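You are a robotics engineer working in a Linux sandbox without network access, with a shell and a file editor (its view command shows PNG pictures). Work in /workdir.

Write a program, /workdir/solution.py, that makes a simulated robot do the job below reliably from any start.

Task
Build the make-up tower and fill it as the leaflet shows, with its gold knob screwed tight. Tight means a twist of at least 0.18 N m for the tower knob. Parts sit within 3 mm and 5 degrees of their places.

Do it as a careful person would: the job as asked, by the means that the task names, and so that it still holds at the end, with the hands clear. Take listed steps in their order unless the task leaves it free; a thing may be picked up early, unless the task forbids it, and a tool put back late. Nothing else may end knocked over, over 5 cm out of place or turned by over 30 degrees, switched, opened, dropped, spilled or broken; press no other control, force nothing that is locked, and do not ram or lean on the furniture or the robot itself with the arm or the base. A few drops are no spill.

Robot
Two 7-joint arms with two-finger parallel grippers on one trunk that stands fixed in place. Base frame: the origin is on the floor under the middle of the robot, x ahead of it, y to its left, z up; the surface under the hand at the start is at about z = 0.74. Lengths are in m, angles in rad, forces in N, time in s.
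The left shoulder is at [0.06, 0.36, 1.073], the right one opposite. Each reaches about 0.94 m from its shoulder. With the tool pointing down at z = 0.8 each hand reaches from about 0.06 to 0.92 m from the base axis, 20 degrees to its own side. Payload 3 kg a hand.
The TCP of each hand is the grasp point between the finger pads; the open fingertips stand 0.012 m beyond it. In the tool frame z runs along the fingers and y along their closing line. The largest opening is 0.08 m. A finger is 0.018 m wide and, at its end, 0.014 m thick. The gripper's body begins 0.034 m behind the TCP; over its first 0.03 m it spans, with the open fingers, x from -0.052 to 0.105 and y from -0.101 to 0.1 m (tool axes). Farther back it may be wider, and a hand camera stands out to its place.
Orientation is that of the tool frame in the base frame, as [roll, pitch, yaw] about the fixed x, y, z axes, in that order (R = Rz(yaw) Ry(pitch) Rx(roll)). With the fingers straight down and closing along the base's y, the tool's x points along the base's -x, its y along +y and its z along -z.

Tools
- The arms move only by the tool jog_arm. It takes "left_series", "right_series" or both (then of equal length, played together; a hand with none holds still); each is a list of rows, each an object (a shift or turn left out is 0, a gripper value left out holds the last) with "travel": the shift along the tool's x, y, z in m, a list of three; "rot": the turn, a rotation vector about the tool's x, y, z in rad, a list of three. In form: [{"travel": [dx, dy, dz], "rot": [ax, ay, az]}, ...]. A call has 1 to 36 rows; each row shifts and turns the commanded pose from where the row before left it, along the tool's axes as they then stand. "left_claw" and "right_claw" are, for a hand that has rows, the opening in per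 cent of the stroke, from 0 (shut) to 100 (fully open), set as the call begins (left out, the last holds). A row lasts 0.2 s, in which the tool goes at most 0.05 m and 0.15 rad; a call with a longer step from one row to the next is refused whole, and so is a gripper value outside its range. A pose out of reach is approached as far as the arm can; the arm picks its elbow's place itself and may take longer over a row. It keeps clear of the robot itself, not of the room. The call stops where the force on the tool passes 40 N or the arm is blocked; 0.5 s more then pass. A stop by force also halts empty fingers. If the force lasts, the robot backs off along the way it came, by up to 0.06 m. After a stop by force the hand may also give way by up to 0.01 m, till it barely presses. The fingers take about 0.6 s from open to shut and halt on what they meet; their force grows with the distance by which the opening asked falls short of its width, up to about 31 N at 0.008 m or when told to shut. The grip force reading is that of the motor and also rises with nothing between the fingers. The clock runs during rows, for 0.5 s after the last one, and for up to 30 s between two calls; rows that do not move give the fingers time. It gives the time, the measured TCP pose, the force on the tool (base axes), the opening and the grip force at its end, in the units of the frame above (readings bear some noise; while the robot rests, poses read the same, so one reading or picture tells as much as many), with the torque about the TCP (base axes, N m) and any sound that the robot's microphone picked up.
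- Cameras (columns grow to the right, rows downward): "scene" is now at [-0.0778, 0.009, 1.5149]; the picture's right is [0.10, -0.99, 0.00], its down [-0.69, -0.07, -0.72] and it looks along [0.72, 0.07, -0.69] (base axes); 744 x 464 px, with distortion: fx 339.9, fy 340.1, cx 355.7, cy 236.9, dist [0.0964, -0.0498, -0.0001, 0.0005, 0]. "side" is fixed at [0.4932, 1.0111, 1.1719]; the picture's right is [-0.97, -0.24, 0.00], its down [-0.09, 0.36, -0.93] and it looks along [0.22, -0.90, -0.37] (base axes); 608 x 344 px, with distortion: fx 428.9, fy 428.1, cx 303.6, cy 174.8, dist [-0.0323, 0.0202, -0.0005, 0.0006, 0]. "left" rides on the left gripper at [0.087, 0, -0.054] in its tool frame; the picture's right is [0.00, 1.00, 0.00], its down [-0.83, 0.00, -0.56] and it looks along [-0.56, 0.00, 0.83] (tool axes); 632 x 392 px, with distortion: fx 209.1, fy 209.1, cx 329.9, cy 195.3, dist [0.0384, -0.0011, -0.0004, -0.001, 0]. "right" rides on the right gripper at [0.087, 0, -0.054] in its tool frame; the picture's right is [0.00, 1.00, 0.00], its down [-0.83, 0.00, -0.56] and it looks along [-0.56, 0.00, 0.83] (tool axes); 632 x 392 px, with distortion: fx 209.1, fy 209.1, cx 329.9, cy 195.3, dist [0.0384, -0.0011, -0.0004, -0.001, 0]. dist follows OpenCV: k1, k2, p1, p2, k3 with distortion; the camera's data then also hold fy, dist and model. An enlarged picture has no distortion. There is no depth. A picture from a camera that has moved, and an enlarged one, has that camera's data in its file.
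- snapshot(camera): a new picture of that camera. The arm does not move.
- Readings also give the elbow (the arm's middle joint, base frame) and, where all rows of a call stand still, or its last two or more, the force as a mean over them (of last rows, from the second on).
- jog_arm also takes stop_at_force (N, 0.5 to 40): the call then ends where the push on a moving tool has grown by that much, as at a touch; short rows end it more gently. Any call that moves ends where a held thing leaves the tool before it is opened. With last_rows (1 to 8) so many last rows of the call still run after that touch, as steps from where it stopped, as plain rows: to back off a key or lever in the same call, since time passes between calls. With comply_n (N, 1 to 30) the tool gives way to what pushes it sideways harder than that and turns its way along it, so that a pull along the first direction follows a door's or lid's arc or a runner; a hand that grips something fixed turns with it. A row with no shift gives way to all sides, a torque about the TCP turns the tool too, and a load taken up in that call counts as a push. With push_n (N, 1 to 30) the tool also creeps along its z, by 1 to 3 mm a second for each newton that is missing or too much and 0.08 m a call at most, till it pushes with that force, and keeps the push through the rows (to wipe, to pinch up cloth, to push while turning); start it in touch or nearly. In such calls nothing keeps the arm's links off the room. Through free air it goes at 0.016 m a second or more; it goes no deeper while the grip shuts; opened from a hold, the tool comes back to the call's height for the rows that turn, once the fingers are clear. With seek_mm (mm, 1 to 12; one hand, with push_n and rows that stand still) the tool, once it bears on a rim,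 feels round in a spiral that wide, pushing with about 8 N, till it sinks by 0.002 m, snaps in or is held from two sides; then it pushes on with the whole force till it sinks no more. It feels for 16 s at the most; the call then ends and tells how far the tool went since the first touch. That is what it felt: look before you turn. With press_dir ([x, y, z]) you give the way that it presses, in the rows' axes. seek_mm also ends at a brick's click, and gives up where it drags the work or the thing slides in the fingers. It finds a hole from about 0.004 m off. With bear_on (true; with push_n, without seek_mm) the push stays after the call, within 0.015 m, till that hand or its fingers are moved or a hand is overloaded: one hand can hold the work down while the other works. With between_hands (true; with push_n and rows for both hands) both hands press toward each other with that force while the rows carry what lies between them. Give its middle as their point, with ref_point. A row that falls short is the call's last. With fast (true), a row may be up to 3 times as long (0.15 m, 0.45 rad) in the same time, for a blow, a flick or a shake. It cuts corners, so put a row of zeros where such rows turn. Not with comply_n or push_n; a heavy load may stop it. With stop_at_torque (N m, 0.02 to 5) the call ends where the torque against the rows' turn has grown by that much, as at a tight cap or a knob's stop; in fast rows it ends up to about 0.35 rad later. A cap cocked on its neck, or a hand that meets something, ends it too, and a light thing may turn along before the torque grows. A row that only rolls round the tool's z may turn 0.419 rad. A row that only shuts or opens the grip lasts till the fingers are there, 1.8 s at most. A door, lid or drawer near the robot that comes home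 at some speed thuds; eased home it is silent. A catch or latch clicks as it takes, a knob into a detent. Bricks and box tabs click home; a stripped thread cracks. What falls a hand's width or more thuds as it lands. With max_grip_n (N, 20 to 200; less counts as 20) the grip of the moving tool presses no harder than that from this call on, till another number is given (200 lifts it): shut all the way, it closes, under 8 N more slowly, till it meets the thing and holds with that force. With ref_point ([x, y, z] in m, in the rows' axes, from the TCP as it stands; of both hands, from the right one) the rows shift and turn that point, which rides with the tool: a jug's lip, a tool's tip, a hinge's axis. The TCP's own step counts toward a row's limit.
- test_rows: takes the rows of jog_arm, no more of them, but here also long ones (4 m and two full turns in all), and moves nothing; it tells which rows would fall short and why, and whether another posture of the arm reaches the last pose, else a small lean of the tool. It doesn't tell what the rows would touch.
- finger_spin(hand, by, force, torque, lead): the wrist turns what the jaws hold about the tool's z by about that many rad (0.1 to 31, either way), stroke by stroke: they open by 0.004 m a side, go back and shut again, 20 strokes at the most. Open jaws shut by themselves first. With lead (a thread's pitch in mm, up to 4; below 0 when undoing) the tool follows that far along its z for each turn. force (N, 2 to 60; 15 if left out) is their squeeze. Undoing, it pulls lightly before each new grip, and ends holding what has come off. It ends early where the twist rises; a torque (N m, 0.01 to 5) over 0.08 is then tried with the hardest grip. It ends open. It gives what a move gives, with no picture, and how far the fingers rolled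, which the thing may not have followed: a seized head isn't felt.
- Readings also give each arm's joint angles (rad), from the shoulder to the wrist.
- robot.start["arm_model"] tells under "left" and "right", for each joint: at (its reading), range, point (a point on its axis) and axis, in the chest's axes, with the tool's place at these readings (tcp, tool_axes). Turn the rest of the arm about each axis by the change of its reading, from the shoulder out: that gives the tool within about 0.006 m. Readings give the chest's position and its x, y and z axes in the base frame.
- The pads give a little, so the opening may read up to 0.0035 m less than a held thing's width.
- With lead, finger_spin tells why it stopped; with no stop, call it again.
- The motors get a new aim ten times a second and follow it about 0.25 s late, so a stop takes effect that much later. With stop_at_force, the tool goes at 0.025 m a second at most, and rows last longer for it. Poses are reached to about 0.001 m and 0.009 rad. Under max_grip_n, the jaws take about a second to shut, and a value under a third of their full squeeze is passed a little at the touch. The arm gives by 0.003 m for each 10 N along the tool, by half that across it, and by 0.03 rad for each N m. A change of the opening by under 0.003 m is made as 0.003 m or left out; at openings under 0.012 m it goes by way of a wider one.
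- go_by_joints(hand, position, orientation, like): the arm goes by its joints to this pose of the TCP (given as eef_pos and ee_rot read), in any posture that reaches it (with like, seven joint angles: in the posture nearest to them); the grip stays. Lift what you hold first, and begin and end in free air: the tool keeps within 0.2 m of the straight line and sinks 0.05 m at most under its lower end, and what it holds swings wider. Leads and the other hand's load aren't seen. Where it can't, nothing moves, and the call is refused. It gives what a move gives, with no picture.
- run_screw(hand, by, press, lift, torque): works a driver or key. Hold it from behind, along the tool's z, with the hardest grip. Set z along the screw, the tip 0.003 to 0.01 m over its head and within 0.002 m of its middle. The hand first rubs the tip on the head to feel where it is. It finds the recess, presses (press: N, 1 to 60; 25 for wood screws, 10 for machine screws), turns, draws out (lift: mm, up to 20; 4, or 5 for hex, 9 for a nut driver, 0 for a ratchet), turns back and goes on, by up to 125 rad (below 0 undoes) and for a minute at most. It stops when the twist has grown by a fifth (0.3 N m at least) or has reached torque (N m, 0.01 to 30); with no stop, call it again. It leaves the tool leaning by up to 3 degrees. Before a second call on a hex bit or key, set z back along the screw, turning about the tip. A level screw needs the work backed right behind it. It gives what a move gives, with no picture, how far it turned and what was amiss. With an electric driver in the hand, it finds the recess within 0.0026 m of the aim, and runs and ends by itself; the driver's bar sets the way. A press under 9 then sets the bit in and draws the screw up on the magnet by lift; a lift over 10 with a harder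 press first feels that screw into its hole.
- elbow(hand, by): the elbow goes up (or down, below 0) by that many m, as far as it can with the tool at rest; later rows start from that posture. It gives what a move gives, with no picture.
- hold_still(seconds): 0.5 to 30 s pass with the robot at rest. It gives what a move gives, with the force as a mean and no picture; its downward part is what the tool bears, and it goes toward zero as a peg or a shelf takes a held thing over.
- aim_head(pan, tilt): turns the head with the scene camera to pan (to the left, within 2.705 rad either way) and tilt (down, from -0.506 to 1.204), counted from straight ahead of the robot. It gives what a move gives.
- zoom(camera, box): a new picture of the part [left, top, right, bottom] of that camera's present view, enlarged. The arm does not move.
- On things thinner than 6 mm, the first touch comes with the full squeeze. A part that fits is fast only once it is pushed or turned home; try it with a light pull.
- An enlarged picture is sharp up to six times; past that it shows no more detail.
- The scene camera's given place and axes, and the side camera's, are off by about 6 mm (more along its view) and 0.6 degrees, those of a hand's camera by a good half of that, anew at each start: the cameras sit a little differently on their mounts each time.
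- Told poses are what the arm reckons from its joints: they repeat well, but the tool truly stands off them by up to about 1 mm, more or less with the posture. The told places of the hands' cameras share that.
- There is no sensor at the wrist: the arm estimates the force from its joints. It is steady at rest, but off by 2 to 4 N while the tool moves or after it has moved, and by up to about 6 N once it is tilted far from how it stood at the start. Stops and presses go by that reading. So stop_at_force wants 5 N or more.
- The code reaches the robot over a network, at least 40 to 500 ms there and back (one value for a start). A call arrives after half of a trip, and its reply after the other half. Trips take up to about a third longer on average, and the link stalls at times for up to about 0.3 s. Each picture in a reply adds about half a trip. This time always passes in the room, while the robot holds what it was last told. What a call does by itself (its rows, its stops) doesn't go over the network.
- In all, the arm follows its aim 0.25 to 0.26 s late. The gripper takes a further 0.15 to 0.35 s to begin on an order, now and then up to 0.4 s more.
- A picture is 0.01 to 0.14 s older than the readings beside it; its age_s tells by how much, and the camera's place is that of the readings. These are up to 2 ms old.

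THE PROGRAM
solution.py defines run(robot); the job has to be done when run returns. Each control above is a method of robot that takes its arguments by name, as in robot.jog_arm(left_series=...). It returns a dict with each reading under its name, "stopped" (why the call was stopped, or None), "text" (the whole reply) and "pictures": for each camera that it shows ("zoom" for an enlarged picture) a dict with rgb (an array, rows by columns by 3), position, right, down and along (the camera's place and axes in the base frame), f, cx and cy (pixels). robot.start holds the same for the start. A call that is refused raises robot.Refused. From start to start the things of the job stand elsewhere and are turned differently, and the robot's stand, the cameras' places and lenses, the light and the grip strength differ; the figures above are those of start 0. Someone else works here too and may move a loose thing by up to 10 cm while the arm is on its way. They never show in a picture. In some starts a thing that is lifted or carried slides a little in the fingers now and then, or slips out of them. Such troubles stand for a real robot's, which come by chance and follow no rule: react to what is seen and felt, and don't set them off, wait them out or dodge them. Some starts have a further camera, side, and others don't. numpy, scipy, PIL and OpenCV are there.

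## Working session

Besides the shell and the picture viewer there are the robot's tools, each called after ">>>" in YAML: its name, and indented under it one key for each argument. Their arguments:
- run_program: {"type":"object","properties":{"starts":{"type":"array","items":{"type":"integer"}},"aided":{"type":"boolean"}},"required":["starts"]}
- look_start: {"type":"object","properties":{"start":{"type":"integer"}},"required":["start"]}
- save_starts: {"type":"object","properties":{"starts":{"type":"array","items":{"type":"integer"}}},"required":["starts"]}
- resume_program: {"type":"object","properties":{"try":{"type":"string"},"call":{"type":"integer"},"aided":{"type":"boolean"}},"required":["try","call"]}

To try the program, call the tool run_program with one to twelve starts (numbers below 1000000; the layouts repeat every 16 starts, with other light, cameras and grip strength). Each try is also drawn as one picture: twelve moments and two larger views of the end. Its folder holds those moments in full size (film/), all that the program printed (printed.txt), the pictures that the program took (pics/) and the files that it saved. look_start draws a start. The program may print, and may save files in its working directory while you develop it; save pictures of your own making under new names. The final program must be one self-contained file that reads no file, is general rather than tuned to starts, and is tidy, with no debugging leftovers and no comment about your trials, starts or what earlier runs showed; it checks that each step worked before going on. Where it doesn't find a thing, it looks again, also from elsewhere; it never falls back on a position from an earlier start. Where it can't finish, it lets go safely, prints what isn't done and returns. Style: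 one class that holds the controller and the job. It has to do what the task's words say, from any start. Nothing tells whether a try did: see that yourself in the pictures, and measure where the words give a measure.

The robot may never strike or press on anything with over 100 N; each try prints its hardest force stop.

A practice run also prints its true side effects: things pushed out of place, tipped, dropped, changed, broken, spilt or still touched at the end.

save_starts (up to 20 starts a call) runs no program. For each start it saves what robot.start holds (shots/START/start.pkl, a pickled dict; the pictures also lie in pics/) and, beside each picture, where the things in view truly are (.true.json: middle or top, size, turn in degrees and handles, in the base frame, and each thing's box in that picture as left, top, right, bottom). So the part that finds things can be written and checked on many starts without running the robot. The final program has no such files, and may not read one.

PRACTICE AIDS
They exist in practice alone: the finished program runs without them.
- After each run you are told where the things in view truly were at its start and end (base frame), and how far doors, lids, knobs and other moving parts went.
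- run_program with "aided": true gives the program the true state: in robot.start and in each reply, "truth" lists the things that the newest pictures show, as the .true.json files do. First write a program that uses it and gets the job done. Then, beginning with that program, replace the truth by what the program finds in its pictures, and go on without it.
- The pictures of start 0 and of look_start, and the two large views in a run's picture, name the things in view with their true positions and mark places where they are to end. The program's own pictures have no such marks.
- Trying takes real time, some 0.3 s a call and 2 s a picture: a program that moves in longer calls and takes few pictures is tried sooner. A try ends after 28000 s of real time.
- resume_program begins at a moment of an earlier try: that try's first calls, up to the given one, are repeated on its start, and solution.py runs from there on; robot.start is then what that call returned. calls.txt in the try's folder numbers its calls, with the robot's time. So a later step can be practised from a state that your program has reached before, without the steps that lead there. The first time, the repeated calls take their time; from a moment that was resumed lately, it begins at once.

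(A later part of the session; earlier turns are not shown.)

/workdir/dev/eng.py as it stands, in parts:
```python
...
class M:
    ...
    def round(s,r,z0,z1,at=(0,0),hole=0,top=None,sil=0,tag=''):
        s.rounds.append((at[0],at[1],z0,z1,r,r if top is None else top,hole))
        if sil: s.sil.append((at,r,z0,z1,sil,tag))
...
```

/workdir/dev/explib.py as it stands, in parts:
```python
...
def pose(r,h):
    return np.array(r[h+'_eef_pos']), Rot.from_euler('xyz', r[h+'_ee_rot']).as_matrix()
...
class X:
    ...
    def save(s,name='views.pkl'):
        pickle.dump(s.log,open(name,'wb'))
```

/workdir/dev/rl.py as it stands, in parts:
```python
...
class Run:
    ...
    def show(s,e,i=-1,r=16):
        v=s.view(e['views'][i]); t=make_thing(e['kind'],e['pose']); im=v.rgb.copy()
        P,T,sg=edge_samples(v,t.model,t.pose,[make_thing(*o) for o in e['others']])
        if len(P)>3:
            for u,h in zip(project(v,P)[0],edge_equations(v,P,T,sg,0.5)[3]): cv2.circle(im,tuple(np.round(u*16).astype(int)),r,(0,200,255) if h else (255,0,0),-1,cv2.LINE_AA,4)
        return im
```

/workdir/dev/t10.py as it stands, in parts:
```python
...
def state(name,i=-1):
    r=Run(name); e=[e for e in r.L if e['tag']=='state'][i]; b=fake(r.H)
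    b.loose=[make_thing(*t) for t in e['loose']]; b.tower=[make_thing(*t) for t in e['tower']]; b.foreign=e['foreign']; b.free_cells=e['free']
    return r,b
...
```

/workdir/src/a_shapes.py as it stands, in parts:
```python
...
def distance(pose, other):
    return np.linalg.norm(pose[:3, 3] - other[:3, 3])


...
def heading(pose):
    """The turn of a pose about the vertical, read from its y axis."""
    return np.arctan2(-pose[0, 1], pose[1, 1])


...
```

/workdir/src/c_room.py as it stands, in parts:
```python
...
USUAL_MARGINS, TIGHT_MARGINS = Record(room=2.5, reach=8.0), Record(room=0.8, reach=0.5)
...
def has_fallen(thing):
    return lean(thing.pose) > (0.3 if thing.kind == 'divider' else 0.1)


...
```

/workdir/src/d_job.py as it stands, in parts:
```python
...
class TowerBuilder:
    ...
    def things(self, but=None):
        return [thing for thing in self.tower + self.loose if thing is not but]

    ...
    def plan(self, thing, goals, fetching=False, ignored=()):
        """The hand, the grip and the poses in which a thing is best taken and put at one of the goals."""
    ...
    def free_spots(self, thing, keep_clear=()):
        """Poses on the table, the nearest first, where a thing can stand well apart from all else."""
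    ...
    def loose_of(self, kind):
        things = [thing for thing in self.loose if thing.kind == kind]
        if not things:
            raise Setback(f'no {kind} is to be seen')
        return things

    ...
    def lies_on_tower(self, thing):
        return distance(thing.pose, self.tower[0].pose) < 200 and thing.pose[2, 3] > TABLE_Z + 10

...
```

```bash
cd /workdir && cat src/c_room.py
```

```text
# ------------------------------------------------------------------ room for the hands

FINGERS_DOWN = np.diag([-1.0, 1.0, -1.0])
FOREIGN_HEIGHT = 300.0
ROW_SHIFT, CARRYING_SHIFT, ROW_TURN = 45.0, 12.0, 0.135
# The least room round a hand and the least reach that its arm has to spare.
USUAL_MARGINS, TIGHT_MARGINS = Record(room=2.5, reach=8.0), Record(room=0.8, reach=0.5)
LEAST_BEND = -0.15
UPPER_ARM, FOREARM, FOREARM_KINK = 326.6, 392.8, 0.21
# A wrist as seen from above: away from the shoulder, and toward the other arm.
WRIST_OUTLINE = lattice(np.arange(-115, 51, 15.0), np.arange(-50, 131, 15.0), [0])


def tool_axes(yaw, tilt=0.0):
    """Fingers down and closing along the level direction yaw + 90 degrees, then tilted about that."""
    return about_z(yaw) @ rotation_of([0, -tilt, 0]) @ FINGERS_DOWN


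def wrist_of(hand, tool):
    """The wrist's middle, and the direction from there out to the tool's axis."""
    on_axis = tool[:3, 3] - 207 * tool[:3, 2]
    outward = on_axis - hand.shoulder
    outward = outward - (outward @ tool[:3, 2]) * tool[:3, 2]
    outward /= np.linalg.norm(outward)
    return on_axis - 88 * outward, outward


def spare_reach(hand, tool):
    return 717 - np.linalg.norm(wrist_of(hand, tool)[0] - hand.shoulder)


def within_reach(hand, tool):
    """The pose, drawn in toward the shoulder as far as it takes to reach it."""
    inward = (hand.shoulder - tool[:3, 3]) * [1, 1, 0]
    for _ in range(3):
        tool = shifted(tool, inward / np.linalg.norm(inward) * max(0, USUAL_MARGINS.reach - spare_reach(hand, tool)))
    return tool


def wrist_roll(hand, tool):
    """The last joint's angle from the middle of its range, anticlockwise as seen from above."""
    outward = wrist_of(hand, tool)[1] @ tool[:3, :3]
    return wrap(np.arctan2(-outward[1], -outward[0]) + hand.side * QUARTER / 2)


def wrist_bend(hand, tool):
    """The sine of the angle by which the tool is bent down from the forearm while the elbow is up.
    Below 0 the arm has to swing its elbow aside or to turn its wrist over."""
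    x, y, z = wrist_of(hand, tool)[0] - hand.shoulder
    span = np.linalg.norm([x, y, z])
    at_wrist = np.arccos(min(1, (span ** 2 + FOREARM ** 2 - UPPER_ARM ** 2) / (2 * FOREARM * span)))
    slope = np.arcsin(-z / span) + at_wrist + FOREARM_KINK
    return -tool[:3, 2] @ [*polar(np.sin(slope), np.arctan2(y, x)), np.cos(slope)]


def wound_heading(hand, tool):
    """The tool's heading, counted on so that the wrist's stop never lies between two such headings."""
    x, y, _ = tool[:3, 3] - hand.shoulder
    near = np.arctan2(y, x) + wrist_roll(hand, tool) - hand.side * QUARTER / 2
    return near + wrap(heading(tool) - near)


def between(hand, start, goal, shares):
    """Poses on the straight way from one tool pose to another."""
    first, last = wound_heading(hand, start), wound_heading(hand, goal)
    upright = about_z(-first) @ start[:3, :3]
    tipping = vector_of(upright.T @ about_z(-last) @ goal[:3, :3])
    return [pose_of(start[:3, 3] + share * (goal[:3, 3] - start[:3, 3]),
                    about_z(first + share * (last - first)) @ upright @ rotation_of(share * tipping)) for share in shares]


def rows_needed(hand, start, goal, row_shift=ROW_SHIFT):
    first, last = wound_heading(hand, start), wound_heading(hand, goal)
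    tipping = np.linalg.norm(vector_of(start[:3, :3].T @ about_z(first - last) @ goal[:3, :3]))
    return max(distance(start, goal) / row_shift, (abs(last - first) + tipping) / ROW_TURN)


def paced(hand, way, row_shift=ROW_SHIFT):
    """The poses, a row apart, in which the tool follows a way with a gentle start and stop."""
    marks = np.cumsum([0] + [rows_needed(hand, *leg, row_shift) + 1e-9 for leg in zip(way, way[1:])])
    count = 1 if marks[-1] < 0.4 else int(np.ceil(marks[-1])) + 2
    speeds = np.minimum(1, np.minimum(1 + np.arange(count), count - np.arange(count)) / 2.5)
    places = np.interp(np.cumsum(speeds) / speeds.sum() * marks[-1], marks, np.arange(len(way)))
    legs = np.minimum(places.astype(int), len(way) - 2)
    return [between(hand, way[leg], way[leg + 1], [place - leg])[0] for place, leg in zip(places, legs)]


def box_points(xs, ys, zs, step):
    axes = [np.linspace(low, high, 1 + int(np.ceil(abs(high - low) / step))) for low, high in (xs, ys, zs)]
    points = lattice(*axes)
    return points[((points == points.min(0)) | (points == points.max(0))).any(1)]


def hand_points(gap, step=5.0, stroke=0.0):
    """Points on the outside of a hand with its camera, in the tool frame, and of what its fingers sweep in a stroke."""
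    fingers = [box_points((-width, width), (side * (gap - stroke) / 2, side * (gap / 2 + depth)), zs, step)
               for side in (-1, 1)
               for width, depth, zs in ((9, 14, (-8, 12)), (10.5, 21, (-20, -8)), (10.5, 27, (-34, -20)))]
    body = [box_points(*box, 2 * step) for box in (
        ((-22, 22), (-102, 102), (-48, -34)), ((-30, 30), (-106, 106), (-100, -48)), ((-53, -22), (-45, 45), (-70, -44)),
        ((45, 70), (-30, 30), (-70, -43)), ((70, 106), (-30, 30), (-90, -49)))]
    flange = box_points((-45, 45), (-45, 45), (-190, -110), 5 * step)
    return np.vstack([*fingers, *body, flange])


def arm_points(hand, tool, points):
    """A hand's points in the base frame, with the underside of its wrist. The link on
    the wrist's inner side may roll downward, the more so the straighter the wrist is."""
    wrist = wrist_of(hand, tool)[0]
    x, y, _ = wrist - hand.shoulder
    along, inward, _ = WRIST_OUTLINE.T
    dip = np.maximum(0, inward) * np.clip(0.4 - wrist_bend(hand, tool), 0, 0.25)
    underside = np.c_[along, -hand.side * inward, np.maximum(0, np.abs(along) - 28) / 2 - dip - 64]
    return np.vstack([apply(tool, points), apply(pose_of(wrist, about_z(np.arctan2(y, x))), underside)])


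def uprights(things):
    """The things as upright walls: rows of the two ends on the table, the half thickness and the top."""
    rows = []
    for thing in things:
        for solid in thing.model.solids:
            top = apply(thing.pose, corners(solid))[:, 2].max()
            if solid.round and solid.hole > 50:
                ring = polar((solid.radius + solid.hole) / 2, np.linspace(0, TURN, 21))
                rim = apply(thing.pose, np.c_[ring, np.full(len(ring), solid.z1)])
                rows += [[*first[:2], *second[:2], 3.5, max(first[2], second[2])] for first, second in zip(rim, rim[1:])]
            elif solid.round:
                ends = apply(thing.pose, np.array([[*solid.at, solid.z0], [*solid.at, solid.z1]]))
                rows.append([*ends[0, :2], *ends[1, :2], solid.radius, top])
            else:
                middle = apply(thing.pose, solid.axes @ (solid.low + solid.high) / 2)[:2]
                halves = (thing.pose[:3, :3] @ solid.axes * (solid.high - solid.low) / 2).T[:, :2]
                longest, across, _ = sorted(halves, key=np.linalg.norm, reverse=True)
                strips = cell_centres(-1, 1, 10 / max(np.linalg.norm(across), 5))
                for centre in middle + strips[:, None] * across:
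                    rows.append([*(centre - longest), *(centre + longest), np.linalg.norm(across) / len(strips), top])
    return np.array(rows).reshape(-1, 6)


def foreign_uprights(cells):
    """The outline of whatever else stands on the table, as tall posts."""
    outlines = cv2.findContours(cells.astype(np.uint8), cv2.RETR_EXTERNAL, cv2.CHAIN_APPROX_NONE)[0]
    spots = [MAP_CELLS.reshape(*MAP_SHAPE, 3)[row, column, :2] for outline in outlines for column, row in outline[::3, 0]]
    return np.array([[*spot, *spot, 10, TABLE_Z + FOREIGN_HEIGHT] for spot in spots]).reshape(-1, 6)


def beyond_table_ends(table):
    """The cells to the left and right of the table, where a wall or furniture may stand."""
    near = cv2.dilate(table.astype(np.uint8), np.ones((21, 21), np.uint8)).astype(bool)
    return ~near & (np.abs(MAP_CELLS[:, 1]) > 600).reshape(MAP_SHAPE)


def sideways_gaps(points, walls):
    """The level distance from each point to each wall."""
    span = walls[:, 2:4] - walls[:, :2]
    x, y = points[:, :1] - walls[:, 0], points[:, 1:2] - walls[:, 1]
    along = np.clip((x * span[:, 0] + y * span[:, 1]) / ((span ** 2).sum(1) + 1e-9), 0, 1)
    return np.hypot(x - along * span[:, 0], y - along * span[:, 1]) - walls[:, 4]


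def walls_near(points, walls, margin):
    middle = (points.min(0) + points.max(0))[None] / 2
    return walls[sideways_gaps(middle, walls)[0] < np.linalg.norm((points - middle)[:, :2], axis=1).max() + margin]


def clearance(points, walls, most=15.0):
    """How far the points are from the walls, here and all the way straight up."""
    walls = walls_near(points, walls[walls[:, 5] > points[:, 2].min() - most], most)
    if not len(walls):
        return most
    points = points[points[:, 2] < walls[:, 5].max() + most]
    beside, above = sideways_gaps(points, walls), points[:, 2:] - walls[:, 5]
    return np.where((beside > 0) & (above > 0), np.hypot(beside, above), np.maximum(beside, above)).min(initial=most)


def lift_needed(points, walls, floor, margin=14.0):
    """How far the points must rise to pass over the walls and to stay above the floor."""
    walls = walls_near(points, walls, margin)
    rise = (walls[:, 5] + margin - points[:, 2:])[sideways_gaps(points, walls) < margin]
    return rise.max(initial=floor - points[:, 2].min())


def awkwardness(hand, tool, points, walls, margins=USUAL_MARGINS):
    """What a pose costs a hand in room, reach, roll and bend; infinite where it cannot be taken."""
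    spare = min(spare_reach(hand, tool), spare_reach(hand, shifted(tool, UP * max(30, 900 - tool[2, 3]))))
    if spare < margins.reach:
        return np.inf
    roll, bend = abs(wrist_roll(hand, tool)), wrist_bend(hand, tool)
    if roll > 2.6 or bend < LEAST_BEND:
        return np.inf
    points = arm_points(hand, tool, points)
    behind_fingers = (points - tool[:3, 3]) @ tool[:3, 2] < -30
    room = min(clearance(points, walls), points[behind_fingers, 2].min() - TABLE_Z)
    if room < margins.room or points[:, 2].min() < TABLE_Z - 1:
        return np.inf
    return (15 - room) / 4 + max(0, 40 - spare) / 15 + 0.15 * roll ** 2 + 10 * max(0, 0.2 - bend)


def arch_over(heights):
    """The lowest curve without dips that passes over evenly spaced heights."""
    arch = np.array(heights, float)
    for first in range(len(arch)):
        for last in range(first + 2, len(arch)):
            chord = np.linspace(heights[first], heights[last], last - first + 1)
            arch[first:last + 1] = np.maximum(arch[first:last + 1], chord)
    return arch


def way_over(hand, goal, points, walls, floor):
    """Tool poses from above the hand's aim to above the goal that keep in reach and the points over the walls."""
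    way = between(hand, hand.aim, goal, np.linspace(0, 1, 2 + int(2 * rows_needed(hand, hand.aim, goal))))
    for _ in range(4):
        heights = [pose[2, 3] + max(0, lift_needed(arm_points(hand, pose, points), walls, floor)) for pose in way]
        way = [shifted(pose, UP * (height - pose[2, 3])) for pose, height in zip(way, arch_over(heights))]
        if all(spare_reach(hand, pose) > USUAL_MARGINS.reach / 2 for pose in way[1:]):
            break
        way[1:] = [within_reach(hand, pose) for pose in way[1:]]
    return way


# ------------------------------------------------------------------ the leaflet

def step_of(kind, parent, places, depth, hover=None, beyond=4.0, proud=2.0):
    """Parts of this kind go to the places on the parent and slide home by depth. They are lined up at the
    height hover and pushed toward a point beyond their place, and may then stand proud of it by so much."""
    return Record(kind=kind, parent=parent, places=places, depth=depth, hover=hover or depth + 3, beyond=beyond, proud=proud)


STEPS = [
    step_of('pot', 'base', [pose_of((*at, 12)) for at in RINGS], 7),
    step_of('divider', 'base', [pose_of((*polar(65.9, turn), 12), about_z(turn)) for turn in AXES], 10.3, hover=21),
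    step_of('column', 'base', [pose_of((0, 0, 12))], 22),
    step_of('large tier', 'base', [pose_of((0, 0, 82))], 18),
    step_of('bottle', 'large tier', [pose_of((*at, 5.3)) for at in RINGS], 10.5, beyond=1.5),
    step_of('small tier', 'large tier', [pose_of((0, 0, 62))], 42),
    step_of('knob', 'large tier', [pose_of((0, 0, 92))], 11, beyond=1, proud=13),
    step_of('lipstick', 'small tier', [pose_of((*at, 5)) for at in CUPS], 11, beyond=1.5),
]
COUNTS = {'base': 1, 'large tier': 1, 'small tier': 1, 'rack': 1, 'divider': 4, 'column': 1, 'pot': 4,
          'lipstick': 4, 'bottle': 4, 'knob': 1}


def hold_of(height, width, flat=None, at=(0, 0), squeeze=200):
    """Where a part is gripped: how high on it, the width and place of what the fingers close on,
    the axis across its faces if that is flat, and the hardest squeeze that it bears, in N."""
    opening = max(width + 9, 16) if width else 0
    return Record(height=height, width=width, flat=flat, at=at, squeeze=squeeze, opening=opening,
                  points=hand_points(opening, stroke=(opening - width) * (width > 44)))


# Holds of standing parts; the height is that of the fingertips.
HOLDS = {'base': hold_of(21.8, 16, 'y'), 'pot': hold_of(20, 43, squeeze=20), 'divider': hold_of(24, 4, 'y'),
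         'column': hold_of(49, 32), 'large tier': hold_of(65, 16, 'y'), 'bottle': hold_of(38.5, 16, squeeze=28),
         'small tier': hold_of(16.8, 30), 'knob': hold_of(3, 29), 'lipstick': hold_of(47.5, 20, squeeze=28)}
# Holds by which a part that stands too far away, or too close to another, is fetched to a better place.
FETCHING_HOLDS = {'small tier': hold_of(6.5, 26, at=CUPS[0]), 'large tier': hold_of(7.5, 33.4, at=RINGS[0]),
                  'divider': hold_of(14, 70, 'x')}
# Holds of fallen parts; the height is that at which the pads touch.
FALLEN_HOLDS = {
    'base': [hold_of(29, 16, axis) for axis in 'xy'],
    'pot': [hold_of(height, 43, squeeze=20) for height in (10, 20, 32)] + [hold_of(20, 40, 'z', squeeze=20)],
    'divider': [*[hold_of(height, 70, 'x') for height in (8, 14, 20, 26, 32)],
                hold_of(10, 4, 'y'), hold_of(35, 4, 'y'), hold_of(22.7, 45.4, 'z')],
    'column': [hold_of(height, 32) for height in (15, 35, 58)],
    'large tier': [hold_of(77, 16, axis) for axis in 'xy'],
    'bottle': [*[hold_of(height, width, squeeze=28) for height, width in ((10, 27), (22, 27), (32, 27), (48, 16))],
               hold_of(27, 54, 'z', squeeze=28)],
    'small tier': [hold_of(25, 30)],
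    'knob': [hold_of(height, 29) for height in (5, 10, 15)] + [hold_of(11, 22, 'z')],
    'lipstick': [hold_of(height, 20, squeeze=28) for height in (12, 34, 54)] + [hold_of(34, 68, 'z', squeeze=28)],
}
# The holds by which a part is dragged in from afar: fingers that shut on whatever lies between them, or shut ones set on it.
PINCH, RAKE = hold_of(0, 71, squeeze=20), hold_of(0, 0, squeeze=20)
RAKE_HOVER = 4.0
LYING_COST, DRAGGING_COST = 25, 60
TILTS = [0, 0.2, -0.2, 0.4, -0.4, 0.6, -0.6, 0.8, -0.8, 1.0, -1.0]

# How far a fit may shift and turn a part, in mm and rad.
STANDING = (6, 6, 0.3, 0.001, 0.001, 0.15)
STANDING_HIGH = (6, 6, 0.5, 0.002, 0.002, 0.1)
STANDING_STILL = (1, 1, 0.2, 0.001, 0.001, 0.01)
TWISTED = (3, 3, 0.5, 0.003, 0.003, 0.05)
SEATED = (1, 1, 0.5, 0.01, 0.01, 0.05)
IN_SLOT = (1.5, 1, 0.5, 0.01, 0.005, 0.02)
HELD = (0.1, 0.1, 2, 0.003, 0.03, 0.02)


def make_thing(kind, pose):
    return Record(kind=kind, model=MODELS[kind], pose=pose, parent=None)


def on_table(pose):
    """A pose stood upright on the table."""
    return pose_of((*pose[:2, 3], TABLE_Z), about_z(heading(pose)))


def settled(pose):
    """A pose, stood upright on the table if it nearly does so."""
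    return on_table(pose) if lean(pose) < 0.1 and pose[2, 3] < TABLE_Z + 4 else pose


def stances_of(shape):
    """The upright poses at the table's origin in which a part is looked for."""
    lopsided = shape.period > QUARTER or shape is MODELS['small tier']
    return [pose_of(UP * TABLE_Z, about_z(turn)) for turn in (cell_centres(0, shape.period, 0.3) if lopsided else [0])]


def has_fallen(thing):
    return lean(thing.pose) > (0.3 if thing.kind == 'divider' else 0.1)


def centre_of(thing):
    return apply(thing.pose, thing.model.centre)


def stands_in(thing, slot):
    return thing.kind == 'divider' and not has_fallen(thing) and distance(thing.pose, slot) < 8


def shows_turn(thing):
    """Whether a turn about the vertical changes how a thing looks."""
    return thing.model.period > 0 or np.sin(lean(thing.pose)) > 0.3


def shows_edge_only(thing, hold):
    """Whether the camera of a hand that takes this hold sees a thing edge on."""
    return thing.kind == 'divider' and hold.flat == 'y'


def sits_at(thing, place):
    """Whether a part is where it belongs, and upright and turned as it should be."""
    turn = wrap(heading(thing.pose) - heading(place), thing.model.period) if thing.model.period else 0
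    return distance(thing.pose, place) < 3 and lean(thing.pose) < 0.07 and abs(turn) < 0.085


def grips_of(shape, hold, tilt):
    """The different tool poses, in the part's frame, in which the fingers can close on a hold with this tilt."""
    height = hold.height + 12 * np.cos(tilt) + 9 * abs(np.sin(tilt))
    span = 0.1 if hold.flat or not shape.period else TURN if any(hold.at) else shape.period
    grips = [pose_of((*hold.at, height), tool_axes(yaw + QUARTER * (hold.flat == 'x'), tilt))
             for yaw in np.arange(0, span - 0.01, TURN / 24)]
    walls, points = uprights([Record(model=shape, pose=np.eye(4))]), hand_points(hold.opening)
    return [grip for grip in grips if clearance(apply(grip, points), walls) > 0.3]


def centred(hold, grip):
    """A part's pose in the tool frame once the fingers have closed on it and lined it up."""
    at, closing = np.array([*hold.at, hold.height]), grip[1, :3]
    lined_up = np.round(closing) if hold.flat else closing * [1, 1, 0]
    rotation = grip[:3, :3] @ rotation_of(np.cross(lined_up, closing))
    return pose_of(apply(grip, at) * [1, 0, 1] - rotation @ at, rotation)


def turns_of(shape):
    """The turns about its own axis after which a part fits its place again."""
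    return [pose_of(rotation=about_z(turn)) for turn in np.arange(0, TURN - 0.01, shape.period or TURN / 24)]


def standing_options(thing, goals, fetching):
    """The ways to take a standing part to one of the goals. Each has a cost, a hold, a grip, and the
    part's alike poses to choose from where it is taken and where it is put."""
    turns = turns_of(thing.model)
    takes, puts = [thing.pose @ turn for turn in turns], [goal @ turn for goal in goals for turn in turns]
    holds = [(HOLDS[thing.kind], 0)]
    if fetching and thing.kind in FETCHING_HOLDS:
        holds.append((FETCHING_HOLDS[thing.kind], 6))
    return [Record(cost=cost + 8 * abs(tilt), hold=hold, grip=grip, takes=takes, puts=puts)
            for (hold, cost), tilt in product(holds, TILTS if fetching or thing.kind != 'knob' else [0])
            for grip in grips_of(thing.model, hold, tilt)]


def closing_lines(thing, hold):
    """The nearly level directions along which the fingers can close on a hold of a fallen part."""
    axis = thing.pose[:3, 'xyz'.index(hold.flat or 'z')]
    if hold.flat:
        lines = [axis, -axis]
    else:
        across = np.cross(axis, UP + [1e-6, 0, 0])
        lines = [rotation_of(turn * axis) @ across / np.linalg.norm(across) for turn in np.arange(0, TURN, TURN / 12)]
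    return [closing for closing in lines if abs(closing[2]) < (0.6 if hold.flat else 0.3)]


def opening_needed(shape, grip):
    """How far the fingers must open to pass a part in this grip; infinite where the hand would meet it."""
    x, y, z = apply(inverse(grip), np.vstack([shape.hull, shape.skin[:, :3]])).T
    return 2 * np.abs(y[(np.abs(x) < 10) & (z < 13)]).max(initial=0) if z.min() > -31 else np.inf


def fallen_grips(thing, hold):
    """Tool poses in the frame of a fallen part, each with a cost. The part may lie off the pads'
    middle, toward their lowest corner, so that the fingers keep above what it lies on."""
    for closing, tilt in product(closing_lines(thing, hold), np.arange(-1.1, 1.11, 0.1)):
        yaw, roll = np.arctan2(-closing[0], closing[1]), np.arcsin(closing[2])
        axes = about_z(yaw) @ rotation_of([roll, 0, 0]) @ tool_axes(0, tilt)
        corner = np.array([9 * np.clip(3 * tilt, -1, 1), 0, 12])
        for share in (0, 0.3, 0.55, 0.87) if hold.flat else (0, 0.3, 0.55):
            grip = inverse(thing.pose) @ pose_of(apply(thing.pose, UP * hold.height) - axes @ (share * corner), axes)
            if opening_needed(thing.model, grip) < hold.width + 2:
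                yield 2 * share + 4 * tilt ** 2 + 15 * roll ** 2 + abs(hold.height - thing.model.centre[2]) / 60, grip


def settings_down(thing, hold, grip, spots):
    """The ways to set a part down on one of the spots with this grip, as a cost and the part's poses: upright;
    or leaning, if it is squat enough to settle; or else lying, its top not away from the robot, to be stood up later."""
    leans = [(0, 0)] + [(side * 0.3, 3) for side in (-1, 1) if thing.kind in ('pot', 'knob')]
    if thing.model.radius < 40 and hold.flat != 'y':
        leans += [(side * (QUARTER + off), LYING_COST + 5 * abs(off)) for side in (-1, 1) for off in (0, -0.3, 0.3)]
    upright, face_up = (np.arctan2(-grip[axis, 0], -grip[axis, 2]) for axis in (2, 1))
    tilts = [(wrap(upright + angle), cost) for angle, cost in leans]
    if hold.flat == 'z':
        tilts = [(wrap(face_up, np.pi) if thing.kind == 'divider' else 0, LYING_COST + 3)]
    for tilt, cost in tilts:
        rotation = tool_axes(0, tilt) @ grip[:3, :3].T
        stance = pose_of((*-(rotation @ thing.model.centre)[:2], -(thing.model.hull @ rotation[2]).min()), rotation)
        if abs(tilt) < 1.15 and apply(stance @ grip, hold.points)[:, 2].min() > 0:
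            stances = [pose_of(rotation=about_z(turn)) @ stance for turn in np.arange(0, TURN, TURN / 16)]
            yield cost + 4 * tilt ** 2, [spot @ stance for spot in spots for stance in stances
                                         if cost < LYING_COST or stance[0, 2] < 0.2]


def righting_trouble(hand, shape, pose, points, walls):
    """What it will cost a hand to get at a part from its top, if that is put down lying."""
    if lean(pose) < 1:
        return 0
    tool = pose_of(apply(pose, shape.centre) + 15 * UP, tool_axes(np.arctan2(-pose[1, 2], -pose[0, 2]), 0.5))
    return min(10, awkwardness(hand, tool, points, walls))


def pinches(thing):
    """The grips, each with a cost, that pinch a lying part, however askew or near its end."""
    shape = thing.model
    heights, yaws, tilts = np.linspace(5, shape.height - 5, 7), np.arange(0, TURN, TURN / 24), np.arange(-0.9, 0.91, 0.15)
    for height, yaw, tilt in product(heights, yaws, tilts):
        axes = tool_axes(yaw, tilt)
        x, y, z = apply(thing.pose, UP * height) - 4 * axes[:, 2]
        grip = inverse(thing.pose) @ pose_of((x, y, max(z, TABLE_Z + 2 + 12 * np.cos(tilt) + 9 * abs(np.sin(tilt)))), axes)
        opening = opening_needed(shape, grip)
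        if 0 < opening < PINCH.width - 4:
            yield opening / 10 + abs(height - shape.centre[2]) / 20, grip


def rakes(thing, bearing):
    """The grips, each with a cost, in which the fingertips' edge hovers over a part's plate from an outstretched arm."""
    points, upward = apply(thing.pose, thing.model.skin[:, :3]), thing.model.skin[:, 3:6] @ thing.pose[2, :3]
    plate, walls = points[(upward > 0.99) & (points[:, 2] < TABLE_Z + 8)], uprights([thing])
    for point, aside, tilt in product(plate, (0, -8, 8, -12, 12), (0.7, 0.85)):
        axes = tool_axes(bearing + np.pi, -tilt)
        tool = pose_of(point + RAKE_HOVER * UP - axes @ [-9, aside, 12], axes)
        if clearance(apply(tool, RAKE.points), walls) > 2:
            yield np.linalg.norm(point - centre_of(thing)) / 10 + abs(aside) / 10, inverse(thing.pose) @ tool


def dragging_options(thing, shoulder):
    """The ways to drag a part along the table that is far from the nearer shoulder."""
    x, y, _ = centre_of(thing) - shoulder
    if np.hypot(x, y) < (730 if has_fallen(thing) else 850) or apply(thing.pose, thing.model.hull)[:, 2].min() > TABLE_Z + 4:
        return []
    bearing = np.arctan2(y, x)
    puts = [shifted(thing.pose, [*-polar(40, bearing + turn), 0]) for turn in (0, -0.5, 0.5)]
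    return [Record(cost=DRAGGING_COST + cost, hold=hold, grip=grip, takes=[thing.pose], puts=puts)
            for hold, grips in ((PINCH, pinches(thing) if has_fallen(thing) else []), (RAKE, rakes(thing, bearing)))
            for cost, grip in grips]


def fallen_options(thing, spots):
    """The ways to take a fallen part and set it down on one of the spots."""
    return [Record(cost=cost + extra, hold=hold, grip=grip, takes=[thing.pose], puts=puts)
            for hold in FALLEN_HOLDS[thing.kind] for cost, grip in fallen_grips(thing, hold)
            for extra, puts in settings_down(thing, hold, grip, spots)]
```

```bash
cd /workdir && cat dev/t10.py dev/t48.py dev/t47.py dev/resume.py; ls runs | tail -15; ls runs/044_start105
```

```text
exec(open('/workdir/dev/rl.py').read())
def state(name,i=-1):
    r=Run(name); e=[e for e in r.L if e['tag']=='state'][i]; b=fake(r.H)
    b.loose=[make_thing(*t) for t in e['loose']]; b.tower=[make_thing(*t) for t in e['tower']]; b.foreign=e['foreign']; b.free_cells=e['free']
    return r,b
if __name__=='__main__':
  for name,kind,i in (('016_start7','lipstick',-1),('016_start6','pot',-1),('015_start3','divider',0)):
    try: r,b=state(name,i)
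    except Exception as ex: print(name,ex); continue
    print(name)
    for t in b.tower: print('  ',t.kind,t.pose[:3,3],round(np.degrees(heading(t.pose)),1),round(lean(t.pose),3))
    step=[s for s in STEPS if s.kind==kind][0]; goals=b.open_places(step); th=b.loose_of(kind)[0]; walls=b.walls(th); hold=HOLDS[kind]; pts=hand_points(hold.opening)
    print('loose',[(t.kind,t.pose[:3,3].round()) for t in b.loose])
    for g in goals:
        best=[]
        for hand in b.hands:
            for tilt in TILTS[:7]:
                for grip in grips_of(th.model,hold,tilt):
                    for turn in turns_of(th.model):
                        tool=g@turn@grip
                        best.append((round(min(clearance(arm_points(hand,tool,pts),walls),99),1),round(spare_reach(hand,tool)),round(wrist_roll(hand,tool),1),hand.name,tilt,round(heading(tool),2)))
        print(g[:3,3],sorted(best)[::-1][:3])
exec(open('/workdir/dev/t10.py').read().split("if __name__")[0])
r,b=state('033_start86'); b.margins=TIGHT_MARGINS
th=b.loose_of('pot')[0]
def fake_carry(plan):
    print('carry',plan.thing.kind,plan.take[:3,3].round(),plan.put[:3,3].round(),plan.hand.name,round(plan.cost,1),plan.thing in b.tower)
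    if plan.thing in b.tower: b.tower.remove(plan.thing); b.loose.append(plan.thing)
    plan.thing.pose=plan.put
b.carry_to_table=fake_carry; b.examine_anew=lambda t:None
b.margins=USUAL_MARGINS
t=time.time(); p=b.prepare([th],b.free_spots(th)); fake_carry(p); print(time.time()-t)
exec(open('/workdir/dev/t10.py').read().split("if __name__")[0])
r,b=state('033_start86')
for t in b.tower+b.loose: print(t.kind,t.pose[:3,3].round(1),t.pose[:3,2].round(2))
es=[e for e in r.L if e['tag']=='fallen']
ims=[r.show(es[0],i) for i in range(4)]
ims=[cv2.resize(i,(560,350)) for i in ims]
Image.fromarray(np.vstack([np.hstack(ims[:2]),np.hstack(ims[2:])])).save('/tmp/m.png')
# dev only: goes on from a moment of an earlier try
def run(robot):
    start=dict(robot.hold_still(seconds=0.5)); start['pictures']={n:robot.snapshot(camera=n)['pictures'][n] for n in ('left','right')}
    start['arm_model']={'left': {'point': [[0.06, 0.36, 0.0]]}, 'right': {'point': [[0.06, -0.36, 0.0]]}}
    robot.start=start
    DEV.begin(robot)
    TowerBuilder(robot).build()
TowerBuilder.set_base=lambda s:s.join(s.loose_of('base')[0],None)
043_start15
043_start7
043_start8
044_start100
044_start101
044_start102
044_start103
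044_start104
044_start105
044_start94
044_start95
044_start96
044_start97
044_start98
044_start99
calls.txt
film
film.png
fits.pkl
log.txt
pics
printed.txt
solution.py
```

```bash
cd /workdir && cat > dev/t50.py <<'E'
exec(open('/workdir/dev/t10.py').read().split("if __name__")[0])
r,b=state('044_start105')
for t in b.tower+b.loose: print(t.kind,t.pose[:3,3].round(1),t.pose[:3,2].round(2),round(np.degrees(heading(t.pose))), has_fallen(t), b.lies_on_tower(t))
for m in (USUAL_MARGINS,TIGHT_MARGINS):
  b.margins=m
  for th in b.loose_of('divider'):
    t=time.time()
    sp=b.free_spots(th)
    p=b.plan(th,sp,True); print(th.pose[:3,3].round(),len(sp),p.cost,time.time()-t)
    p=b.plan(th,sp,True,b.things(th)); print('   nothing else',p.cost, p.cost<np.inf and (p.hold.flat,p.hold.height))
E
OMP_NUM_THREADS=1 python dev/t50.py; cat runs/044_start105/printed.txt | tail -30
```

```text
base [673.1   7.2 739.9] [-0.  0.  1.] -90 False False
pot [626.4  53.9 751.8] [-0.  0.  1.] -45 False True
pot [626.4 -39.4 752. ] [-0.  0.  1.] -135 False True
pot [719.7  53.9 751.9] [-0.  0.  1.] -135 False True
pot [719.7 -39.4 752. ] [-0.  0.  1.] -45 False True
divider [673.1 -58.7 752. ] [-0.  0.  1.] -90 False True
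divider [673.1  73.1 751.8] [-0.  0.  1.] -90 False True
large tier [802.5 249.4 739.5] [-0.  0.  1.] 0 False False
small tier [ 813.1 -231.   739.7] [0. 0. 1.] 29 False False
rack [664.3 422.4 739.6] [0. 0. 1.] -5 False False
divider [632.8 100.6 765. ] [ 0.17 -0.69  0.71] -17 True True
divider [692.6 337.9 741.5] [ 0.7  -0.72  0.03] 39 True False
column [ 644.1 -141.6  739.5] [-0.  0.  1.] -33 False False
lipstick [ 695.4 -337.5  740.2] [-0.  0.  1.] 0 False False
lipstick [ 929.7 -340.   739.9] [-0. -0.  1.] 0 False False
lipstick [ 707.8 -182.7  739.9] [-0. -0.  1.] 0 False False
lipstick [ 741.1 -340.7  739.8] [-0.  0.  1.] 0 False False
bottle [ 678.9 -392.9  740.3] [0. 0. 1.] 0 False False
bottle [ 833.5 -338.5  740.6] [-0.  0.  1.] 0 False False
bottle [ 627.4 -315.3  740.4] [-0.  0.  1.] 0 False False
bottle [ 700.1 -264.8  740.3] [-0.  0.  1.] 0 False False
knob [ 633.5 -261.3  739.8] [-0.  0.  1.] 0 False False
[633. 101. 765.] 4 inf 3.3667163848876953
   nothing else 2.304336200204348 ('x', 20)
[693. 338. 742.] 4 29.091939287975425 7.50435209274292
   nothing else 29.091939287975425 ('x', 20)
[633. 101. 765.] 4 inf 3.373398780822754
   nothing else 2.304336200204348 ('x', 20)
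[693. 338. 742.] 4 29.091939287975425 7.521470785140991
   nothing else 29.091939287975425 ('x', 20)
Setback: the divider has slipped out of the fingers.
Setback: the divider has slipped out of the fingers.
Setback: the divider has slipped out of the fingers.
Setback: there is no way to take the divider to its place.
Setback: there is no way to take the divider to its place.
Setback: there is no way to take the divider to its place.
Setback: there is no way to take the divider to its place.
Setback: there is no way to take the divider to its place.
Setback: there is no way to take the divider to its place.
Setback: there is no way to take the divider to its place.
Not done: 2 x divider not in place, 1 x column not in place, 1 x large tier not in place, 4 x bottle not in place, 1 x small tier not in place, 1 x knob not in place, 4 x lipstick not in place.
```

View /workdir/runs/044_start105/film.png

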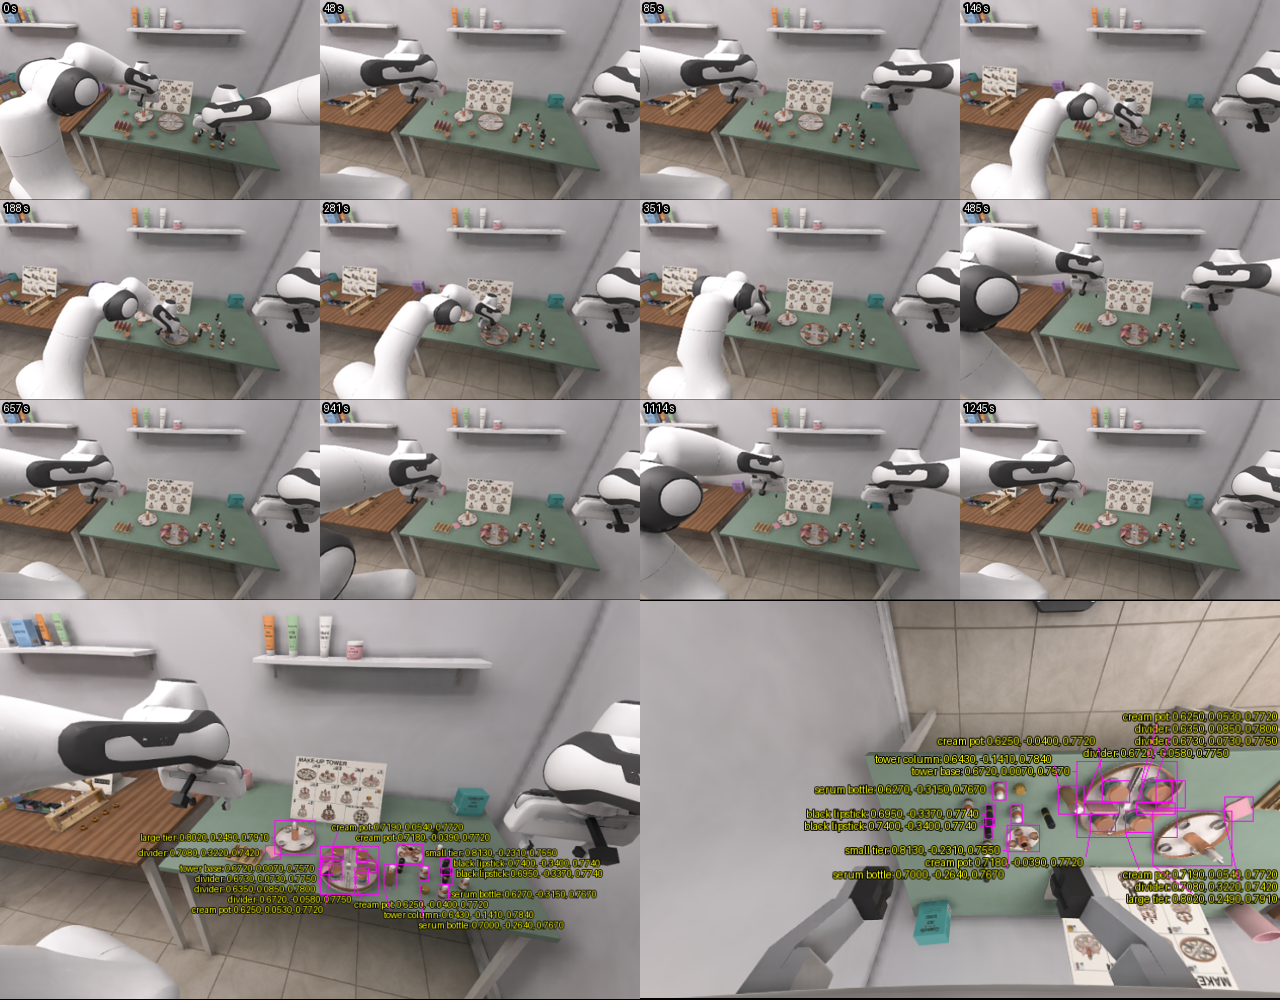

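```bash
cd /workdir && cat > dev/t51.py <<'E'
exec(open('/workdir/dev/t10.py').read().split("if __name__")[0])
r,b=state('044_start105')
b.margins=TIGHT_MARGINS
th=b.loose_of('divider')[0]; sp=b.free_spots(th)
print(th.pose.round(2))
near=sorted(b.things(th),key=lambda o:distance(o.pose,th.pose))[:5]
import itertools
for n in (1,2,3):
  for ig in itertools.combinations(near[:4],n):
    p=b.plan(th,sp,True,ig); print([(o.kind,*o.pose[:2,3].round()) for o in ig],p.cost,p.cost<np.inf and (p.hold.flat,p.hold.height))
for o in near[:3]:
    p=b.plan(o,b.free_spots(o),True); print(o.kind,o.pose[:3,3].round(),p.cost)
es=[e for e in r.L if e['tag']=='fallen']
print(len(es))
es=[e for e in es if abs(e['pose'][1,3]-100)<30] if 'pose' in es[0] else es
ims=[r.show(es[-1],i) for i in range(4)]
ims=[cv2.resize(i,(560,350)) for i in ims]
Image.fromarray(np.vstack([np.hstack(ims[:2]),np.hstack(ims[2:])])).save('/tmp/m.png')
E
OMP_NUM_THREADS=1 python dev/t51.py; sed -n 1,140p src/a_shapes.py
```

```text
[[  0.96   0.22   0.17 632.78]
 [ -0.04   0.73  -0.69 100.56]
 [ -0.27   0.65   0.71 765.  ]
 [  0.     0.     0.     1.  ]]
[('pot', np.float64(626.0), np.float64(54.0))] inf False
[('divider', np.float64(673.0), np.float64(73.0))] 7.807851176373192 ('x', 26)
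[('pot', np.float64(720.0), np.float64(54.0))] inf False
[('base', np.float64(673.0), np.float64(7.0))] inf False
[('pot', np.float64(626.0), np.float64(54.0)), ('divider', np.float64(673.0), np.float64(73.0))] 7.807851176373192 ('x', 26)
[('pot', np.float64(626.0), np.float64(54.0)), ('pot', np.float64(720.0), np.float64(54.0))] inf False
[('pot', np.float64(626.0), np.float64(54.0)), ('base', np.float64(673.0), np.float64(7.0))] inf False
[('divider', np.float64(673.0), np.float64(73.0)), ('pot', np.float64(720.0), np.float64(54.0))] 4.550019704266826 ('x', 32)
[('divider', np.float64(673.0), np.float64(73.0)), ('base', np.float64(673.0), np.float64(7.0))] 7.807851176373192 ('x', 26)
[('pot', np.float64(720.0), np.float64(54.0)), ('base', np.float64(673.0), np.float64(7.0))] inf False
[('pot', np.float64(626.0), np.float64(54.0)), ('divider', np.float64(673.0), np.float64(73.0)), ('pot', np.float64(720.0), np.float64(54.0))] 4.1474016476668325 ('x', 32)
[('pot', np.float64(626.0), np.float64(54.0)), ('divider', np.float64(673.0), np.float64(73.0)), ('base', np.float64(673.0), np.float64(7.0))] 7.807851176373192 ('x', 26)
[('pot', np.float64(626.0), np.float64(54.0)), ('pot', np.float64(720.0), np.float64(54.0)), ('base', np.float64(673.0), np.float64(7.0))] inf False
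[('divider', np.float64(673.0), np.float64(73.0)), ('pot', np.float64(720.0), np.float64(54.0)), ('base', np.float64(673.0), np.float64(7.0))] 3.641351531787665 ('x', 20)
pot [626.  54. 752.] 8.240015393916977
divider [673.  73. 752.] inf
pot [720.  54. 752.] 1.3839459813169226
3
"""Builds the make-up tower of the leaflet and fills it.

Every part has a model made of drums and slabs. The hand cameras find the parts by matching the
models' colours and then fit their edges; the same models tell where a hand has room. Lengths are
in mm throughout and are turned into metres only at the robot's controls.
"""
from itertools import product
from types import SimpleNamespace

import cv2
import numpy as np
from scipy.spatial import ConvexHull, cKDTree
from scipy.spatial.transform import Rotation

QUARTER = np.pi / 2
TURN = 2 * np.pi
UP = np.array([0.0, 0.0, 1.0])
TABLE_Z = 740.0


class Record(SimpleNamespace):
    """A bundle of named values that equals only itself."""
    __eq__, __ne__, __hash__ = object.__eq__, object.__ne__, object.__hash__


# ------------------------------------------------------------------ poses (4 x 4 matrices)

def pose_of(position=(0, 0, 0), rotation=None):
    pose = np.eye(4)
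    pose[:3, 3] = position
    if rotation is not None:
        pose[:3, :3] = rotation
    return pose


def rotation_of(vector):
    return cv2.Rodrigues(np.asarray(vector, float))[0]


def vector_of(rotation):
    return Rotation.from_matrix(rotation).as_rotvec()


def about_z(angle):
    return rotation_of([0, 0, angle])


def shifted(pose, by):
    return pose_of(pose[:3, 3] + by, pose[:3, :3])


def inverse(pose):
    return np.linalg.inv(pose)


def apply(pose, points):
    return points @ pose[:3, :3].T + pose[:3, 3]


def distance(pose, other):
    return np.linalg.norm(pose[:3, 3] - other[:3, 3])


def angle_between(pose, other):
    return np.linalg.norm(vector_of(pose[:3, :3].T @ other[:3, :3]))


def heading(pose):
    """The turn of a pose about the vertical, read from its y axis."""
    return np.arctan2(-pose[0, 1], pose[1, 1])


def lean(pose):
    """How far a part's own z axis is from the vertical."""
    return np.arccos(np.clip(pose[2, 2], -1, 1))


def wrap(angle, period=TURN):
    return (angle + period / 2) % period - period / 2


def polar(radius, angle):
    return np.stack([radius * np.cos(angle), radius * np.sin(angle)], -1)


def cell_centres(low, high, step):
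    count = max(1, int(round((high - low) / step)))
    return low + (high - low) * (np.arange(count) + 0.5) / count


def lattice(*axes):
    return np.stack(np.meshgrid(*axes, indexing='ij'), -1).reshape(-1, len(axes))


# ------------------------------------------------------------------ models of the parts

# Each paint's range in brightness, redness and yellowness, as logarithms relative to the table.
PAINTS = {
    'table': ((-0.60, 0.30), (-0.03, 0.03), (-0.03, 0.03)),
    'white': ((-0.60, 0.80), (0.11, 0.22), (-0.12, -0.03)),
    'copper': ((-0.65, 0.35), (0.25, 0.52), (0.05, 0.27)),
    'mint': ((-0.80, 0.10), (-0.16, -0.05), (-0.03, 0.04)),
    'brown': ((-1.00, -0.20), (0.30, 0.70), (0.06, 0.32)),
    'black': ((-2.50, -0.85), (0.00, 0.25), (-0.20, 0.10)),
    'gold': ((-0.90, 0.40), (0.15, 0.45), (0.30, 1.20)),
    'pink': ((-0.70, 0.45), (0.25, 0.68), (-0.20, -0.08)),
    'wood': ((-0.80, 0.30), (0.22, 0.38), (0.10, 0.30)),
}
PAINT_INDEX = {name: i for i, name in enumerate(PAINTS)}
IN_SHADE = {'copper': 'brown', 'gold': 'brown', 'wood': 'brown'}


def drum(radius, z0, z1, paint, at=(0, 0), hole=0.0, taper=None, outline=False):
    """An upright cylinder, tube or cone; with outline its two contour lines count as edges."""
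    return Record(round=True, radius=radius, top_radius=radius if taper is None else taper, z0=z0, z1=z1,
                  at=np.array(at, float), hole=hole, paint=paint, outline=outline)


def slab(xs, ys, zs, paint, turn=0.0):
    low, high = np.array([xs, ys, zs], float).T
    return Record(round=False, low=low, high=high, axes=about_z(turn), paint=paint, outline=False)


def circle(radius, z, at=(0, 0), sign=0):
    """Edge samples as rows of point, tangent and sign (1: brighter inside, -1: darker inside)."""
    count = int(np.clip(radius * 1.5, 28, 72))
    angles = cell_centres(0, TURN, TURN / count)
    one = np.ones((count, 1))
    return np.hstack([polar(radius, angles) + at, z * one, polar(1, angles + QUARTER), 0 * one, sign * one])


def line(start, end, turn=0.0, sign=0, count=5):
    start, end = about_z(turn) @ start, about_z(turn) @ end
    points = start + (end - start) * np.linspace(0.15, 0.85, count)[:, None]
    tangent = (end - start) / np.linalg.norm(end - start)
    return np.hstack([points, np.tile([*tangent, sign], (count, 1))])


def rectangle(x0, x1, half, z, turn=0.0, sign=0, counts=(5, 5)):
    corners = [(x0, -half, z), (x1, -half, z), (x1, half, z), (x0, half, z)]
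```

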